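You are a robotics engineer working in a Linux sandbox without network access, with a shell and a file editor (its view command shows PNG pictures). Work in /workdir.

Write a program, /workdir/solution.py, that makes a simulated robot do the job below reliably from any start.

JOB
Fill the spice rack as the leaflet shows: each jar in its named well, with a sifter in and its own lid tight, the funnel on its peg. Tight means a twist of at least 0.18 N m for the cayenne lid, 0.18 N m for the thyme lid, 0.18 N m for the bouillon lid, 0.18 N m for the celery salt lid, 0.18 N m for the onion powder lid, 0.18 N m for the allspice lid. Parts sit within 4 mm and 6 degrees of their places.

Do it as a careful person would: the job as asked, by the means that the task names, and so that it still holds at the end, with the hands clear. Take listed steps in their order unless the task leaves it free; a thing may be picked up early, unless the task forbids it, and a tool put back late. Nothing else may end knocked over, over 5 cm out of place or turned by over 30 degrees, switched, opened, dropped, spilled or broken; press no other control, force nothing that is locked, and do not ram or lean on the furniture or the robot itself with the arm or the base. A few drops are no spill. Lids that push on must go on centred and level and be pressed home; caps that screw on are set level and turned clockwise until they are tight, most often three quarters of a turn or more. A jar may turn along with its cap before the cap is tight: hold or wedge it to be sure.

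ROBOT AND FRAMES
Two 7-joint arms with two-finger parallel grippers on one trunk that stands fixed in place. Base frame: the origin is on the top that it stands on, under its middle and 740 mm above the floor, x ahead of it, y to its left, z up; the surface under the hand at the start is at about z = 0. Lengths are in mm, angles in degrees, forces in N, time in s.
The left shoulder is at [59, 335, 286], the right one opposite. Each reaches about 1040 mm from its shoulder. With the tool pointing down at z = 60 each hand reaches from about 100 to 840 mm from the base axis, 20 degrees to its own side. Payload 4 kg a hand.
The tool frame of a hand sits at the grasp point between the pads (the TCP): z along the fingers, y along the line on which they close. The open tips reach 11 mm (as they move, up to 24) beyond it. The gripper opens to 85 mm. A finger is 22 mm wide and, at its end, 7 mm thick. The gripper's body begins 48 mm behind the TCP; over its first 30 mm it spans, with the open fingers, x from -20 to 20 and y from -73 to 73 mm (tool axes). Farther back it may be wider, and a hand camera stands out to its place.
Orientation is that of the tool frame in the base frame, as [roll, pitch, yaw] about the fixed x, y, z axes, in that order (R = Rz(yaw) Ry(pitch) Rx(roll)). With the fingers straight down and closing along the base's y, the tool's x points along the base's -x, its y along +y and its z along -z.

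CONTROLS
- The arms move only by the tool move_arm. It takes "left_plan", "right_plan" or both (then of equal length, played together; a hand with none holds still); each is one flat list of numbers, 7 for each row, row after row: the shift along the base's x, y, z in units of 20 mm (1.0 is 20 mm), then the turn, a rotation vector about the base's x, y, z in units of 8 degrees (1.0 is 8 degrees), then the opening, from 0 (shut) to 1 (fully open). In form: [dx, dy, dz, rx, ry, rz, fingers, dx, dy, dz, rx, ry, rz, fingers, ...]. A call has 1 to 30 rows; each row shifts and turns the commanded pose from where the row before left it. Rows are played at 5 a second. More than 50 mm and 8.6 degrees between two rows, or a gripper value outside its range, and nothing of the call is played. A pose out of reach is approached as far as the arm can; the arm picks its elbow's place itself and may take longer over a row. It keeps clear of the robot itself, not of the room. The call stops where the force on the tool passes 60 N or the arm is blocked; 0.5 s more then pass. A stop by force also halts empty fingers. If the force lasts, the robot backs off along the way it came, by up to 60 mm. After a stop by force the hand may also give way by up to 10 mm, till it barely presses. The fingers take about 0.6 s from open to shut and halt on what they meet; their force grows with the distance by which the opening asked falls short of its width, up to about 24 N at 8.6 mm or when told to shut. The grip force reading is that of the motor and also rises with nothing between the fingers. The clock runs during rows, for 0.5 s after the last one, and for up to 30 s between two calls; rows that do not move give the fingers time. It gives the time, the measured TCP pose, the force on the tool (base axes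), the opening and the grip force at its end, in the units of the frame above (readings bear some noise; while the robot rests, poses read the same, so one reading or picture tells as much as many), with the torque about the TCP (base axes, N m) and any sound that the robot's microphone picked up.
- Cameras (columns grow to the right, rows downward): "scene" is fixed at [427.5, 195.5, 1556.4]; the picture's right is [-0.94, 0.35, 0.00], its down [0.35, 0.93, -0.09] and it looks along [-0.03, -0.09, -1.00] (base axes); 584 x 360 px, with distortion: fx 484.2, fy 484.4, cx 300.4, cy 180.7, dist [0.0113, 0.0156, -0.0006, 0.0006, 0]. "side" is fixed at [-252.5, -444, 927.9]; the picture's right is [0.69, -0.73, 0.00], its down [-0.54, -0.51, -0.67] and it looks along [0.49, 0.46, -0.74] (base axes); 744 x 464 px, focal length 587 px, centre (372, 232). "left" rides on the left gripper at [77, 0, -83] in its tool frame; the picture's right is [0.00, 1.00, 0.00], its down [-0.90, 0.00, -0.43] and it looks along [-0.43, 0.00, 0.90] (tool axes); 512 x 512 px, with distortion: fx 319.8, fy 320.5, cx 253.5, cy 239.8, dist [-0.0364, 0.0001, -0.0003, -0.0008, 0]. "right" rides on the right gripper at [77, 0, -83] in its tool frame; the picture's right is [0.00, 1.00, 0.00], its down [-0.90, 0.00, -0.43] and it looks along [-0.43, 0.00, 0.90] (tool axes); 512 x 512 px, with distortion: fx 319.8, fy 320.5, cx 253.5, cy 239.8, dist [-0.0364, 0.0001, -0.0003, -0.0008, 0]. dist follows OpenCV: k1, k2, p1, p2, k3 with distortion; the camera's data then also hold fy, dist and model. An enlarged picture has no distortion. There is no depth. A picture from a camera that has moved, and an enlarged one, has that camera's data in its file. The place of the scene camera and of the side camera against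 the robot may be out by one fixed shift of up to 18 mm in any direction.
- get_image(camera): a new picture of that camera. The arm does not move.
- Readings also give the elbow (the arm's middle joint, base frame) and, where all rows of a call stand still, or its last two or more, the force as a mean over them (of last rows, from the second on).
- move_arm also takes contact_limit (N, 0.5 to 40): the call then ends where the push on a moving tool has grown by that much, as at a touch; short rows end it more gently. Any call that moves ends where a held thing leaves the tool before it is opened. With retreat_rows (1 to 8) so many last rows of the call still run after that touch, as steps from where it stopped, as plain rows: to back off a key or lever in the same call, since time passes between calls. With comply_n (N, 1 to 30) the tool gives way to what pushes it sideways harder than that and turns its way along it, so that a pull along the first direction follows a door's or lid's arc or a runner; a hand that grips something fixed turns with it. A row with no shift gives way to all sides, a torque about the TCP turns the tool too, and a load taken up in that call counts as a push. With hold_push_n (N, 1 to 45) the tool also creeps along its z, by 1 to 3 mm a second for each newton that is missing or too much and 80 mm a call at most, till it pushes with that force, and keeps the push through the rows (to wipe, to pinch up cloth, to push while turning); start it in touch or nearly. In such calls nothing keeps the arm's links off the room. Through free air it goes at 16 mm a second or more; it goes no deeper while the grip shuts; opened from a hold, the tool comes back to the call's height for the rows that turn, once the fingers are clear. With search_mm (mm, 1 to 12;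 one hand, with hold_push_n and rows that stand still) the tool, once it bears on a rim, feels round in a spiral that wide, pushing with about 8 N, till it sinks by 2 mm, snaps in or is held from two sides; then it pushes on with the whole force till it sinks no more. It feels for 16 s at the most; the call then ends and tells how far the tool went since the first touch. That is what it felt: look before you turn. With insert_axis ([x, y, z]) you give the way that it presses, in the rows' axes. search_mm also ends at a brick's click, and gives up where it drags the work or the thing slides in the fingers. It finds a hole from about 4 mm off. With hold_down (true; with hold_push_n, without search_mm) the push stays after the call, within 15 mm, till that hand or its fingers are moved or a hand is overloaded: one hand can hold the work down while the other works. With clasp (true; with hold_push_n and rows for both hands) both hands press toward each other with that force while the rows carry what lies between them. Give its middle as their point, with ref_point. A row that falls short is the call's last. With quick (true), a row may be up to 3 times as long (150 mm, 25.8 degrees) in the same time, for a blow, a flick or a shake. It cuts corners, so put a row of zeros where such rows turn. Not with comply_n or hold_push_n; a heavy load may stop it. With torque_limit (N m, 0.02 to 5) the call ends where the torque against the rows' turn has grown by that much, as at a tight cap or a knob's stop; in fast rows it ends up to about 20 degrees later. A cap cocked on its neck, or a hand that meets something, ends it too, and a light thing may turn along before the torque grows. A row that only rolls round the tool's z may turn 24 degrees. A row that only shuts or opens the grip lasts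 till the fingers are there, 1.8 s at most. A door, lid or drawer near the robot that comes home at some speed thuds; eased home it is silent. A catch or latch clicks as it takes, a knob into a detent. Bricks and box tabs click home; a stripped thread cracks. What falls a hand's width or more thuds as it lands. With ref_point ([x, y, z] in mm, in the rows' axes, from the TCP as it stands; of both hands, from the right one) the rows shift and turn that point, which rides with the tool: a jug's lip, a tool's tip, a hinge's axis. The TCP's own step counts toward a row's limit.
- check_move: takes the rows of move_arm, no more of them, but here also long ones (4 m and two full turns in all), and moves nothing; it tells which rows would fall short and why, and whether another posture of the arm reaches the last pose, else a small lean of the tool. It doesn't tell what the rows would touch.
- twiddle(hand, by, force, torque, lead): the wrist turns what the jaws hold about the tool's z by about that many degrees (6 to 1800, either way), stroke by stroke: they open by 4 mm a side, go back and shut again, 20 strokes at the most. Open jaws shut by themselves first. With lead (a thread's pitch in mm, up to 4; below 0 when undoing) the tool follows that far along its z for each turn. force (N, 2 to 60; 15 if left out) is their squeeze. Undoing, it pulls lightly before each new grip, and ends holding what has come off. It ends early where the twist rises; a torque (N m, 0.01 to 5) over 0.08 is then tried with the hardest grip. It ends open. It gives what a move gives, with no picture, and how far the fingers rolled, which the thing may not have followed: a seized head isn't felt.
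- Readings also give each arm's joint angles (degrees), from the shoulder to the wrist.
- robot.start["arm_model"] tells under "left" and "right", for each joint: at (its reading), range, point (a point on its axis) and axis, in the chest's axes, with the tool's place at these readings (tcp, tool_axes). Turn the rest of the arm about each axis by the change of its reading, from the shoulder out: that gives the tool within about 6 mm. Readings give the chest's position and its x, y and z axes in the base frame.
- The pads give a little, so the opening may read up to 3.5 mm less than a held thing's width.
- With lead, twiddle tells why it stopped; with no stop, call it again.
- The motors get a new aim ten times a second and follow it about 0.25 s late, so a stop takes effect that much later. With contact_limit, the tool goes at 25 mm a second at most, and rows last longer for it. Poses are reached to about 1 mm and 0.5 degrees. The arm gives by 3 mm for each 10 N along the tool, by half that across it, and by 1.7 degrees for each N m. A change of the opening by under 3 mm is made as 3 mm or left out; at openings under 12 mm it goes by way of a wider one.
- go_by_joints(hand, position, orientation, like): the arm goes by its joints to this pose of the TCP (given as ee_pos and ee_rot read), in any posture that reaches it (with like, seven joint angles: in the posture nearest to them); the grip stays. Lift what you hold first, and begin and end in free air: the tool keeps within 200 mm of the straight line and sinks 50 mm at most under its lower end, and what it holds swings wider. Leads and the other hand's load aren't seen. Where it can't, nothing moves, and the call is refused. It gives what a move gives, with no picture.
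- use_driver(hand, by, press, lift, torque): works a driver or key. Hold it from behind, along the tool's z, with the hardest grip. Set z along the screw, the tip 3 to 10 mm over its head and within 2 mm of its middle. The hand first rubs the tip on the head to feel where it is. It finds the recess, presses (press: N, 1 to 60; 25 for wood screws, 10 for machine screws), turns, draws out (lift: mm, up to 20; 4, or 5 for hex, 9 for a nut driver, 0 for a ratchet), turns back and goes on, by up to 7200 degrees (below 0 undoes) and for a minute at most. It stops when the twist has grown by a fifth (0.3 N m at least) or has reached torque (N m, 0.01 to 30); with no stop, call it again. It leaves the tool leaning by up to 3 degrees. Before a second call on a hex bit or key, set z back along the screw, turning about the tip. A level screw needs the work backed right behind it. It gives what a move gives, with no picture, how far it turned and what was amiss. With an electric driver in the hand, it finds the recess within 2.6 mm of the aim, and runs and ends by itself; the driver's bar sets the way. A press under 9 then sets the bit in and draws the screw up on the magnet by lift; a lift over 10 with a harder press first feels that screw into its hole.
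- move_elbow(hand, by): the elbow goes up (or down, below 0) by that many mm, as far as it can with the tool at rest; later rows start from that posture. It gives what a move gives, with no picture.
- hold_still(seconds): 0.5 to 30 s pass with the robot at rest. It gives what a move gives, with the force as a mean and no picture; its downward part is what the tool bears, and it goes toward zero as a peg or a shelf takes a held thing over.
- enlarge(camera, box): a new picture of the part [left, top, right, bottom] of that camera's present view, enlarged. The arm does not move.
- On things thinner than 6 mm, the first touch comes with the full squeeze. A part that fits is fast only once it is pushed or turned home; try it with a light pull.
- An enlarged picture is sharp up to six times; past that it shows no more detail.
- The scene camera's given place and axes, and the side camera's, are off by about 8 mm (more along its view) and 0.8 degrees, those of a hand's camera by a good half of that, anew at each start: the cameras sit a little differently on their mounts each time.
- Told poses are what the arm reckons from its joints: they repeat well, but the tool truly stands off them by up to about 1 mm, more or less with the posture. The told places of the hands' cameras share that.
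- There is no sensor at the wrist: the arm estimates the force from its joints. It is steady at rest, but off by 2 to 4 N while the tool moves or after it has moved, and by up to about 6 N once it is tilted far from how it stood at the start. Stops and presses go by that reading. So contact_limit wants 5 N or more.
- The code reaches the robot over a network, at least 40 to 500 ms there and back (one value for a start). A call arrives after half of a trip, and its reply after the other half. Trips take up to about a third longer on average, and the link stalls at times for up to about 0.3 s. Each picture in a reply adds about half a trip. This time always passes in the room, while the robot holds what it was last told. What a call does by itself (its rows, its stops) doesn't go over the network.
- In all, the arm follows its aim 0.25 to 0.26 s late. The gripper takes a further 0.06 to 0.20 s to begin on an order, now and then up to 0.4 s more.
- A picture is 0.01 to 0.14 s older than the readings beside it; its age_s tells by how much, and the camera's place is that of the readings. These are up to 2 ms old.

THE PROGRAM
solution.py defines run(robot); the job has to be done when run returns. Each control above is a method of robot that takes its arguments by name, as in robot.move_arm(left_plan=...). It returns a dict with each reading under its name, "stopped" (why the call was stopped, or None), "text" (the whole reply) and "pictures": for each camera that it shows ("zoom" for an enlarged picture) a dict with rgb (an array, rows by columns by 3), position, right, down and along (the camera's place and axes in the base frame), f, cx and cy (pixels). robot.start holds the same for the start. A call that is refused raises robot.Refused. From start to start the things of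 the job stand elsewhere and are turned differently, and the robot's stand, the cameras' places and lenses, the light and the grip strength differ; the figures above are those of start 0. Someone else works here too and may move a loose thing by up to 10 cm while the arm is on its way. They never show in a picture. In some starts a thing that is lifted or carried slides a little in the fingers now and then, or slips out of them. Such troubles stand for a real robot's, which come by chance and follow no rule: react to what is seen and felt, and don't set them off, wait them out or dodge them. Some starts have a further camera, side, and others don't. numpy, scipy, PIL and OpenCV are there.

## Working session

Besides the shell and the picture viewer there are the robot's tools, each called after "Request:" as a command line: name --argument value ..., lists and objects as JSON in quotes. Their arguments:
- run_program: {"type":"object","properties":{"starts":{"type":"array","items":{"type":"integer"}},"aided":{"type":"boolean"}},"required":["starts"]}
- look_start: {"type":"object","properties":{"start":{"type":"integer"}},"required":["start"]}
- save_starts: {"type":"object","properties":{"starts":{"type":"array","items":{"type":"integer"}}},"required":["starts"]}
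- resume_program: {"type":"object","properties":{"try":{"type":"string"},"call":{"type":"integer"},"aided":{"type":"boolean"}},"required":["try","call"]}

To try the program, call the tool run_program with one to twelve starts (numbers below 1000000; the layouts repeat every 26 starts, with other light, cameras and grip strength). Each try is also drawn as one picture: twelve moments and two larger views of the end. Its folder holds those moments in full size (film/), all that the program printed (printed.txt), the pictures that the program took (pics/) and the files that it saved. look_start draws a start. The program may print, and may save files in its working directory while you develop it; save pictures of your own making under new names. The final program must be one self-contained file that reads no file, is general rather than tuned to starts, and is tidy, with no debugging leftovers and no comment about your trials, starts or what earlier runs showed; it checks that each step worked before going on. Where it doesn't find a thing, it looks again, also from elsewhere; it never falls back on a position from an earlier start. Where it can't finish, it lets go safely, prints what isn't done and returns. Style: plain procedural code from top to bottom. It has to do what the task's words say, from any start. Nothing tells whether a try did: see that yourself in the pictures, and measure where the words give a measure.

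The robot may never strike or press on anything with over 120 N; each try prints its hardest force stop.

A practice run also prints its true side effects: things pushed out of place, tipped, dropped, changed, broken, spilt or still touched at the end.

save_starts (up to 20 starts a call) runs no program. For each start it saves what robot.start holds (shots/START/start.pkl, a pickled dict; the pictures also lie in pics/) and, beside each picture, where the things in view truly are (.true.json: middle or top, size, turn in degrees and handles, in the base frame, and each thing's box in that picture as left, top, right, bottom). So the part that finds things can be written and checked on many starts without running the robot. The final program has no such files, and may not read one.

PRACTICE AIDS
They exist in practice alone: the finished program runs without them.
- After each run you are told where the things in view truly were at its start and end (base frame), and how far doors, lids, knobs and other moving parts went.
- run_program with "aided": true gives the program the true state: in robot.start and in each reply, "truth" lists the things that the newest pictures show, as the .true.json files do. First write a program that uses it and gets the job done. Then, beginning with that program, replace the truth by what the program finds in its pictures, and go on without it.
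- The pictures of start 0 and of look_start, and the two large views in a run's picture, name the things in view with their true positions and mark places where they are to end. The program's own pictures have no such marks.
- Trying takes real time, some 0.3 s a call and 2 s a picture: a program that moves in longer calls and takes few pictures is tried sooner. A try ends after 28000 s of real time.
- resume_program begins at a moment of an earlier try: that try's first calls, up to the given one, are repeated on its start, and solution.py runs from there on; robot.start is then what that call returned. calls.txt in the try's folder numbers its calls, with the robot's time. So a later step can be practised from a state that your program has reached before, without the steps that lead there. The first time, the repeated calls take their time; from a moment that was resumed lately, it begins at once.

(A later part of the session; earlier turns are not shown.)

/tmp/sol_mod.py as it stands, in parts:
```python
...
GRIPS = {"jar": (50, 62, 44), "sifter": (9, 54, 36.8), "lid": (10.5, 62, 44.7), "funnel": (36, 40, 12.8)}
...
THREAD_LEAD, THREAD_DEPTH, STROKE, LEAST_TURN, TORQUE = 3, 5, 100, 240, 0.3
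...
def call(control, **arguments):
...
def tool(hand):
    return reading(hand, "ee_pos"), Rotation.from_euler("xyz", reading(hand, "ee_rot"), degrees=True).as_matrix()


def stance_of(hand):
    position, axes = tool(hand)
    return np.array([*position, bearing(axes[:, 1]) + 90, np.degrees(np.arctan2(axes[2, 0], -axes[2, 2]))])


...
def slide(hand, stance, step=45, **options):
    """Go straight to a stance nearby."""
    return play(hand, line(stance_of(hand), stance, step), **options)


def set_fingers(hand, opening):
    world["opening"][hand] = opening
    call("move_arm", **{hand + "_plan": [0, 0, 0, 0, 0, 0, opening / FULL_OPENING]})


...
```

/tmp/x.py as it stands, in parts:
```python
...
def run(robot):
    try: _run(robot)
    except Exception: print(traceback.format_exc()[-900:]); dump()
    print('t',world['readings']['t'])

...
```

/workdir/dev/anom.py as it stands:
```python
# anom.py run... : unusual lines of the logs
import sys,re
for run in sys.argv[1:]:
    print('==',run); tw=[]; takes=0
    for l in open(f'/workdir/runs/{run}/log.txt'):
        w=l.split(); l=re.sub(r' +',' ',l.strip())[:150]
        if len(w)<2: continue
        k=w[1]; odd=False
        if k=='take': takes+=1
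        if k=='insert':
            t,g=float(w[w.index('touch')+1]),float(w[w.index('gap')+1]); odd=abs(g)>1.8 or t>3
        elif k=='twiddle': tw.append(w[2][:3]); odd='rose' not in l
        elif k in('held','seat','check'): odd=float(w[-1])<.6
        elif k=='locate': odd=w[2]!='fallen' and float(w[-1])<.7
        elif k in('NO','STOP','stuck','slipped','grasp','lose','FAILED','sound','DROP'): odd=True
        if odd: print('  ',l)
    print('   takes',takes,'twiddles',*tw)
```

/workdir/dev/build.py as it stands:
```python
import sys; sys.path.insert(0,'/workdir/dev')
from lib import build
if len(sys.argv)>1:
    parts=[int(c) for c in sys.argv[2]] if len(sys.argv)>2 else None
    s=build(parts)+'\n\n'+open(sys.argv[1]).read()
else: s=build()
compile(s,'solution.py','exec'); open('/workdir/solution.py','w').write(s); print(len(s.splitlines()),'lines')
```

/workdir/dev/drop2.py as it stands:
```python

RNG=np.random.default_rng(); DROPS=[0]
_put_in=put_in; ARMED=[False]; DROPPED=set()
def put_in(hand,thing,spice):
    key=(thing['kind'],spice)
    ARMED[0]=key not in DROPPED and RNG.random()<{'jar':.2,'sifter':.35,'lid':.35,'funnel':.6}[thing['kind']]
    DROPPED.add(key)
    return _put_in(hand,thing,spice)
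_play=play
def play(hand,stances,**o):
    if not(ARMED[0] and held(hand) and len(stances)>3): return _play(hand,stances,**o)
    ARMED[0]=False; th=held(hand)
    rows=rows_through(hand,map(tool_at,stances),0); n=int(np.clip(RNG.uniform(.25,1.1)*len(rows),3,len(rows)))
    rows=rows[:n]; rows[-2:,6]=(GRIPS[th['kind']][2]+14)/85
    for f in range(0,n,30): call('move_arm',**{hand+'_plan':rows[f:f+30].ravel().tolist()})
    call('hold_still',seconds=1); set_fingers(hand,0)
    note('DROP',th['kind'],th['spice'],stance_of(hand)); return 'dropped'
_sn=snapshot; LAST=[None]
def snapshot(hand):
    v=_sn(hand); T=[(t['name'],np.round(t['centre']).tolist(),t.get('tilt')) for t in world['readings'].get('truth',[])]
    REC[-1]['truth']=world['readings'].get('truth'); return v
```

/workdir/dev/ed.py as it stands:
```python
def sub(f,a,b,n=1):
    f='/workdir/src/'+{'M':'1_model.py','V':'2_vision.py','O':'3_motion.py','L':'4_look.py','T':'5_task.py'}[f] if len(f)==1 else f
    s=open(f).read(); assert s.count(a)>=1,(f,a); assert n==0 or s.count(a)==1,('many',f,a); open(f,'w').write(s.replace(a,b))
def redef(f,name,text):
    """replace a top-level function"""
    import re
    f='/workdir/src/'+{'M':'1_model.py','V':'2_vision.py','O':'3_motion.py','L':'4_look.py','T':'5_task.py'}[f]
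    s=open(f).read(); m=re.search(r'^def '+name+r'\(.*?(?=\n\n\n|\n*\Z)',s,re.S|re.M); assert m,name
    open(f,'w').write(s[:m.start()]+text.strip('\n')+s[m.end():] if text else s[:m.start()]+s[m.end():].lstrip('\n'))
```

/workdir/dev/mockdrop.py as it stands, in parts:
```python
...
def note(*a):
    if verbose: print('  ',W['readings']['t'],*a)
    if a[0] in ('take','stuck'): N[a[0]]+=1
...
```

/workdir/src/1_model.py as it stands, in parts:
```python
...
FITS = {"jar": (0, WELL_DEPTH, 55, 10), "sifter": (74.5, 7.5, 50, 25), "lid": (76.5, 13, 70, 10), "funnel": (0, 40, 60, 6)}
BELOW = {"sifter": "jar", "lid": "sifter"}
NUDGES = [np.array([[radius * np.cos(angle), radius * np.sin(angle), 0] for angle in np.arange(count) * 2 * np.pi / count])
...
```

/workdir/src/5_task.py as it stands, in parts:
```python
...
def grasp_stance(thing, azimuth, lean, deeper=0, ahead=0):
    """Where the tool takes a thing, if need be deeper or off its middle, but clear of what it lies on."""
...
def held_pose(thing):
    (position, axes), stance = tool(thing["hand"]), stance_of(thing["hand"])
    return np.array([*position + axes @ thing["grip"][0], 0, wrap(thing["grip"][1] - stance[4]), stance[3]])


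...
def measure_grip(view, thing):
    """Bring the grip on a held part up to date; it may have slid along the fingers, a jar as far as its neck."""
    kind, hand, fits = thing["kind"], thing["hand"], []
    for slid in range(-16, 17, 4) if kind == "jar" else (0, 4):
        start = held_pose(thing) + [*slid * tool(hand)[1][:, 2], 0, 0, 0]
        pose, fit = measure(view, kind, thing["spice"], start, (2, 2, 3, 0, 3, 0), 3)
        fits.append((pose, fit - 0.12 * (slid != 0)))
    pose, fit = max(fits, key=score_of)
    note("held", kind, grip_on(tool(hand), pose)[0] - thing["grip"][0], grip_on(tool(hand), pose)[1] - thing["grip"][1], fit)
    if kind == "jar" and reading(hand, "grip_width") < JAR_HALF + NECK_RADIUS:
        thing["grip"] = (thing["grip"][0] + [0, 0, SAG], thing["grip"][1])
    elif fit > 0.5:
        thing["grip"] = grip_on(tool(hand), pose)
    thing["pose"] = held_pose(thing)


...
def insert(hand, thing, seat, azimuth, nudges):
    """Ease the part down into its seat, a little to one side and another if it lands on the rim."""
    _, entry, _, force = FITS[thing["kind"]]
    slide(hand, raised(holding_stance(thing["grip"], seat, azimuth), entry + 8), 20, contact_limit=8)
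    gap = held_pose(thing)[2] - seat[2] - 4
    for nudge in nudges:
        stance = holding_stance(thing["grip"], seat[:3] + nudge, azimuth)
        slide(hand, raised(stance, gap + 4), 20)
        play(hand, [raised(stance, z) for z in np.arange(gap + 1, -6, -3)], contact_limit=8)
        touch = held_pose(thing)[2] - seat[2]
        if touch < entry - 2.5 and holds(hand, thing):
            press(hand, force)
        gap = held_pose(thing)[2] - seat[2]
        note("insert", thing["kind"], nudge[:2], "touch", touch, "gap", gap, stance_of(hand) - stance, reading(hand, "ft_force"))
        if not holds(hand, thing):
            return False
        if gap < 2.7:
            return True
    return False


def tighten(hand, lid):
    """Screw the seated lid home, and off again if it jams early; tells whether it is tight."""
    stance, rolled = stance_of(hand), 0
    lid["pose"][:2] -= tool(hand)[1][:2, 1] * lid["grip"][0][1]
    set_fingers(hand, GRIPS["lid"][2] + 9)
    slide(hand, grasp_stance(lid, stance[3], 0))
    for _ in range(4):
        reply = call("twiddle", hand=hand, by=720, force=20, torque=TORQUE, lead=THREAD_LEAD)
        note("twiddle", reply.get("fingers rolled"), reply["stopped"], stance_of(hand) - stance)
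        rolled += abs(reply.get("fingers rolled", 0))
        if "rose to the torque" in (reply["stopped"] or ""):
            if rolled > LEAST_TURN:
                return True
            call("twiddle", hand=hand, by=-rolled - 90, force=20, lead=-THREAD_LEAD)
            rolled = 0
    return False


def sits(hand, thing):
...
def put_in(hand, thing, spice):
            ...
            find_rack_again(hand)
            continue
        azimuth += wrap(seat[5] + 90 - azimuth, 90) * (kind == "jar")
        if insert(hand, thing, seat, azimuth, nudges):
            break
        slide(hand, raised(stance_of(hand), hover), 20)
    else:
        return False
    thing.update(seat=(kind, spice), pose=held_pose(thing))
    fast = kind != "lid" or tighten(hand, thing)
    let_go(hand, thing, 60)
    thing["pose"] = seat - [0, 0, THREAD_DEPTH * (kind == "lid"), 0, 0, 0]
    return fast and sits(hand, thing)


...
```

```bash
cd /workdir/dev; python3 - <<'E'
from ed import *
sub('T','for slid in range(-16, 17, 4) if kind == "jar" else (0, 4):','for slid in range(-16, 17, 4) if kind == "jar" else range(-8, 9, 4):')
sub('M','''BELOW = {''','''
# How far over its seat a part counts as in. A lid that is past the sifter's edge may have caught the thread, and would lift the jar.
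SEATED = {"jar": 2.7, "sifter": 2.7, "lid": 7.5, "funnel": 2.7}
BELOW = {''')
sub('T','        if gap < 2.7:','        if gap < SEATED[thing["kind"]]:')
redef('T','tighten','''
def tighten(hand, lid):
    """Screw the seated lid home, and off again if it jams early; tells whether it is tight."""
    stance, rolled = grasp_stance(lid, stance_of(hand)[3], 0), 0
    set_fingers(hand, GRIPS["lid"][2] + 9)
    for _ in range(4):
        slide(hand, stance)
        reply = call("twiddle", hand=hand, by=720, force=20, torque=TORQUE, lead=THREAD_LEAD)
        note("twiddle", reply.get("fingers rolled"), reply["stopped"], stance_of(hand) - stance)
        rolled += abs(reply.get("fingers rolled", 0))
        if "rose to the torque" in (reply["stopped"] or ""):
            if rolled > LEAST_TURN:
                return True
            call("twiddle", hand=hand, by=-rolled - 90, force=20, lead=-THREAD_LEAD)
            set_fingers(hand, GRIPS["lid"][2] + 9)
            rolled = 0
    return False
''')
sub('T','''    thing.update(seat=(kind, spice), pose=held_pose(thing))
''','''    between_pads = held_pose(thing)[:2] - tool(hand)[1][:2, 1] * thing["grip"][0][1]
    thing.update(seat=(kind, spice), pose=np.r_[between_pads, seat[2:]])
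''')
E
grep -n "def put_in" -A36 ../src/5_task.py; python3 t21.py 026_start17 026_start19 026_start21 026_start23 026_start24 026_start40 026_start32 025_start4 025_start20 025_start22 024_start0 024_start6 2>&1 | grep -v "fallen\| new " | sed 's/seat diff.*held \[/held [/; s/  */ /g' | cut -c1-140 | tail -60
```

```text
440:def put_in(hand, thing, spice):
441-    """Fit the held part into the rack and check it; tells whether it is in."""
442-    kind = thing["kind"]
443-    _, entry, hover, _ = FITS[kind]
444-    for nudges in NUDGES:
445-        for _, azimuth in placings(hand, kind, spice):
446-            arrived = travel(hand, raised(holding_stance(thing["grip"], seat_pose(kind, spice), azimuth), entry + hover))
447-            if not still_holds(hand, thing):
448-                return False
449-            if arrived:
450-                break
451-        else:
452-            return False
453-        seat = take_aim(hand, thing, spice)
454-        if not is_held_to_fit(thing, 9):
455-            return False
456-        if seat is None:
457-            find_rack_again(hand)
458-            continue
459-        azimuth += wrap(seat[5] + 90 - azimuth, 90) * (kind == "jar")
460-        if insert(hand, thing, seat, azimuth, nudges):
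461-            break
462-        slide(hand, raised(stance_of(hand), hover), 20)
463-    else:
464-        return False
465-    between_pads = held_pose(thing)[:2] - tool(hand)[1][:2, 1] * thing["grip"][0][1]
466-    thing.update(seat=(kind, spice), pose=np.r_[between_pads, seat[2:]])
467-    fast = kind != "lid" or tighten(hand, thing)
468-    let_go(hand, thing, 60)
469-    thing["pose"] = seat - [0, 0, THREAD_DEPTH * (kind == "lid"), 0, 0, 0]
470-    return fast and sits(hand, thing)
471-
472-
473-# ---------------------------------------------------------------------------------------------
474-# The job
475-# ---------------------------------------------------------------------------------------------
476-
026_start19 30 jar held [-0.23 -0.01 3.82] 0.4 0.93 | was jar [-0.2 -0. 3.8] 0.37 0.93
026_start19 43 jar held [-0.91 -0.41 4.38] 1.2 1.00 | was jar [-0.9 -0.4 4.4] 1.23 1.00
026_start19 95 lid held [-0.58 -0.36 -8.92] -0.0 0.85 | was lid [0.1 0.4 0.8] -0.04 0.00
026_start40 43 jar held [-0.7 0.22 4.02] 1.3 1.00 | was jar [-0.7 0.2 4. ] 1.33 1.00
026_start40 97 lid held [ 0.53 -0.03 -2.69] 0.5 0.89 | was lid [ 0.5 -0. -2.7] 0.47 0.89
025_start4 205 funnel held [-3.06 0.81 -0.32] 2.2 0.79 | was funnel [-3.3 0.8 -0. ] 2.18 0.79
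025_start4 206 funnel held [-0.86 1.11 -8.32] 1.4 0.55 | was funnel [-0. 0. -0.] 0.27 0.44
025_start4 207 funnel held [-1.21 0.36 -8.15] -0.3 0.54 | was funnel [ 1. -0.2 0.2] 0.97 0.40
025_start4 211 funnel held [-3.17 0.42 -1.2 ] 2.6 0.79 | was funnel [-3.6 0.4 -0.2] 2.42 0.82
025_start4 212 funnel held [-2.76 0.07 -1.44] 0.2 0.59 | was funnel [-3.4 -0.1 -0.2] -0.11 0.72
025_start4 213 funnel held [-0.49 0.88 -8.86] 0.4 0.45 | was funnel [-0.4 1.6 -0. ] -0.37 0.28
025_start4 218 funnel held [-2.61 0.9 -0.56] 0.2 0.47 | was funnel [-3.5 0. -0.1] -0.28 0.64
025_start4 219 funnel held [ 0.23 1.14 -8.17] -0.5 0.55 | was funnel [-4. 0.7 0.1] 2.91 0.69
025_start4 223 funnel held [0.89 0.35 0.18] -0.2 0.44 | was funnel [1.1 0.3 0. ] -0.24 0.39
025_start4 224 funnel held [-0.08 0.3 -0.04] 1.1 0.32 | was funnel [-0.1 0.3 -0. ] 1.02 0.34
025_start4 225 funnel held [ 0.36 -0.15 -7.68] -2.1 0.34 | was funnel [ 0.2 1. -0.1] -0.52 0.29
025_start4 231 funnel held [ 0.09 -0.56 -0.62] -0.4 0.39 | was funnel [-0.9 -0.6 0. ] -0.34 0.39
025_start4 232 funnel held [-0.77 0.12 -0.61] 0.0 0.41 | was funnel [-1.2 0.2 -0. ] 0.27 0.46
025_start4 233 funnel held [0.79 0.02 1.65] 1.3 0.33 | was funnel [1.5 0.2 0.3] 1.77 0.33
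025_start4 239 funnel held [-0.03 0.96 0.24] 0.8 0.39 | was funnel [-0.4 1.5 0.2] -0.15 0.37
025_start4 240 funnel held [-1.26 -0.55 0.87] 0.6 0.37 | was funnel [-1.1 -0.7 0. ] -1.15 0.45
025_start4 241 funnel held [-0.44 -0.15 -0.57] -0.7 0.36 | was funnel [-0.5 0.8 0.1] 1.12 0.39
025_start4 248 funnel held [-0.49 0.52 7.2 ] 2.8 0.38 | was funnel [-1.3 -1.3 -0. ] -0.15 0.31
025_start4 249 funnel held [-0.78 0.53 9.29] -0.2 0.38 | was funnel [-1.7 -0.5 0.1] -0.84 0.43
025_start4 250 funnel held [ 0.06 -1.39 -0.15] 0.4 0.35 | was funnel [ 0. -1.5 0. ] 0.74 0.34
025_start20 30 jar held [ 3.33 1.03 -2. ] -0.2 0.62 | was jar [2.3 0.9 0.1] 0.66 0.60
025_start20 31 jar held [ 0.9 0.68 14.53] 1.8 0.82 | was jar [-1.3 -0.1 -0.3] -0.13 0.62
025_start20 32 jar held [ 0.42 1.4 14.19] 3.1 0.77 | was jar [-0.8 1.5 -0.4] -0.03 0.60
025_start20 33 jar held [ 0.33 -1.09 14.7 ] 3.0 0.66 | was jar [ 1.3 0.1 -0.6] -0.86 0.67
025_start20 44 jar held [-0.71 -0.3 3.73] 1.1 0.95 | was jar [ 0.8 -1. -0.1] 1.82 0.93
025_start20 45 jar held [-1.21 0.72 4.16] -1.0 1.00 | was jar [ 0.4 0.1 -0.7] 0.09 0.95
025_start20 47 jar held [-0.5 -0.53 3.4 ] 1.2 1.00 | was jar [ 0.9 -1.2 -0.7] 1.94 0.83
025_start20 108 lid held [-0.09 0.22 -4.21] 1.4 0.91 | was lid [-1.7 0.2 -0.2] -0.84 0.53
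025_start22 201 lid held [-0.4 0.26 -3.03] 0.7 0.97 | was lid [-1.9 -0.2 -1.2] 2.22 0.74
025_start22 216 funnel held [-0.6 0.05 -1.05] -0.1 0.69 | was funnel [-0.8 0.1 -0.1] -0.87 0.72
024_start0 32 jar held [ 1.35 1.1 -2.68] 0.1 0.98 | was jar [ 0.9 1. -1.5] -0.01 0.95
024_start0 76 lid held [ 0.68 -0.22 -1.16] 0.3 0.69 | was lid [ 0.2 -0.3 -0.5] 0.91 0.64
024_start6 24 jar held [0.31 0.02 2.8 ] 0.3 1.00 | was jar [ 0.5 -0. 2.4] 0.28 1.00
024_start6 66 sifter held [0.51 3.54 0.16] -0.4 1.00 | was sifter [0.5 3.6 0.1] -0.38 1.00
held funnel 46 mean [-0.28 0.22 -0.87 0.39 0.68] sd [1.05 0.63 3.17 0.87 0.22] min [-3.17 -1.57 -8.86 -2.1 0.32]
held jar 82 mean [0.16 0.18 0.11 0.29 0.96] sd [0.68 0.56 3.17 0.7 0.06] min [-1.21 -1.13 -2.68 -3.65 0.62]
held lid 68 mean [-0.08 0.17 -0.45 0.17 0.95] sd [0.51 0.48 1.34 0.36 0.07] min [-1.21 -1.01 -8.92 -0.58 0.69]
held sifter 70 mean [ 0.1 0.3 0.06 -0.3 0.98] sd [0.65 0.64 0.34 0.24 0.05] min [-1.37 -0.91 -0.6 -0.91 0.76]
locate funnel 62 mean [-0.08 0.49 1.22 0.09] sd [0.34 2.11 0.21 0.02] min [-2.25 -0.05 0.74 0.06]
locate jar 188 mean [-0. 0. 0.94 0.14] sd [0.03 0.03 0.05 0.03] min [-0.05 -0.05 0.78 0.09]
locate lid 167 mean [-0. 0. 0.99 0.1 ] sd [0.03 0.03 0.03 0.02] min [-0.11 -0.07 0.87 0.06]
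locate sifter 164 mean [0. 0. 1. 0.27] sd [0.05 0.06 0. 0.06] min [-0.05 -0.43 0.95 0.17]
seat funnel 46 mean [0. 0. 0. 0.] sd [0.03 0.04 0.03 0.01] min [-0.05 -0.22 -0.05 -0.05]
seat jar 82 mean [-0.01 0. 0.01 -0. ] sd [0.03 0.03 0.03 0.01] min [-0.06 -0.06 -0.05 -0.02]
seat lid 68 mean [-0. 0. 0. -0.] sd [0.03 0.03 0.02 0. ] min [-0.05 -0.05 -0.05 -0. ]
seat sifter 70 mean [-0.01 -0. 0. 0. ] sd [0.03 0.03 0.03 0.01] min [-0.06 -0.05 -0.07 -0.02]
```

```bash
cd /workdir; rm -rf src_bak7; cp -r src src_bak7; cat dev/rec.py dev/drop2.py > /tmp/x.py; python3 dev/build.py /tmp/x.py; python3 -c "import solution"
```

```text
2039 lines
```

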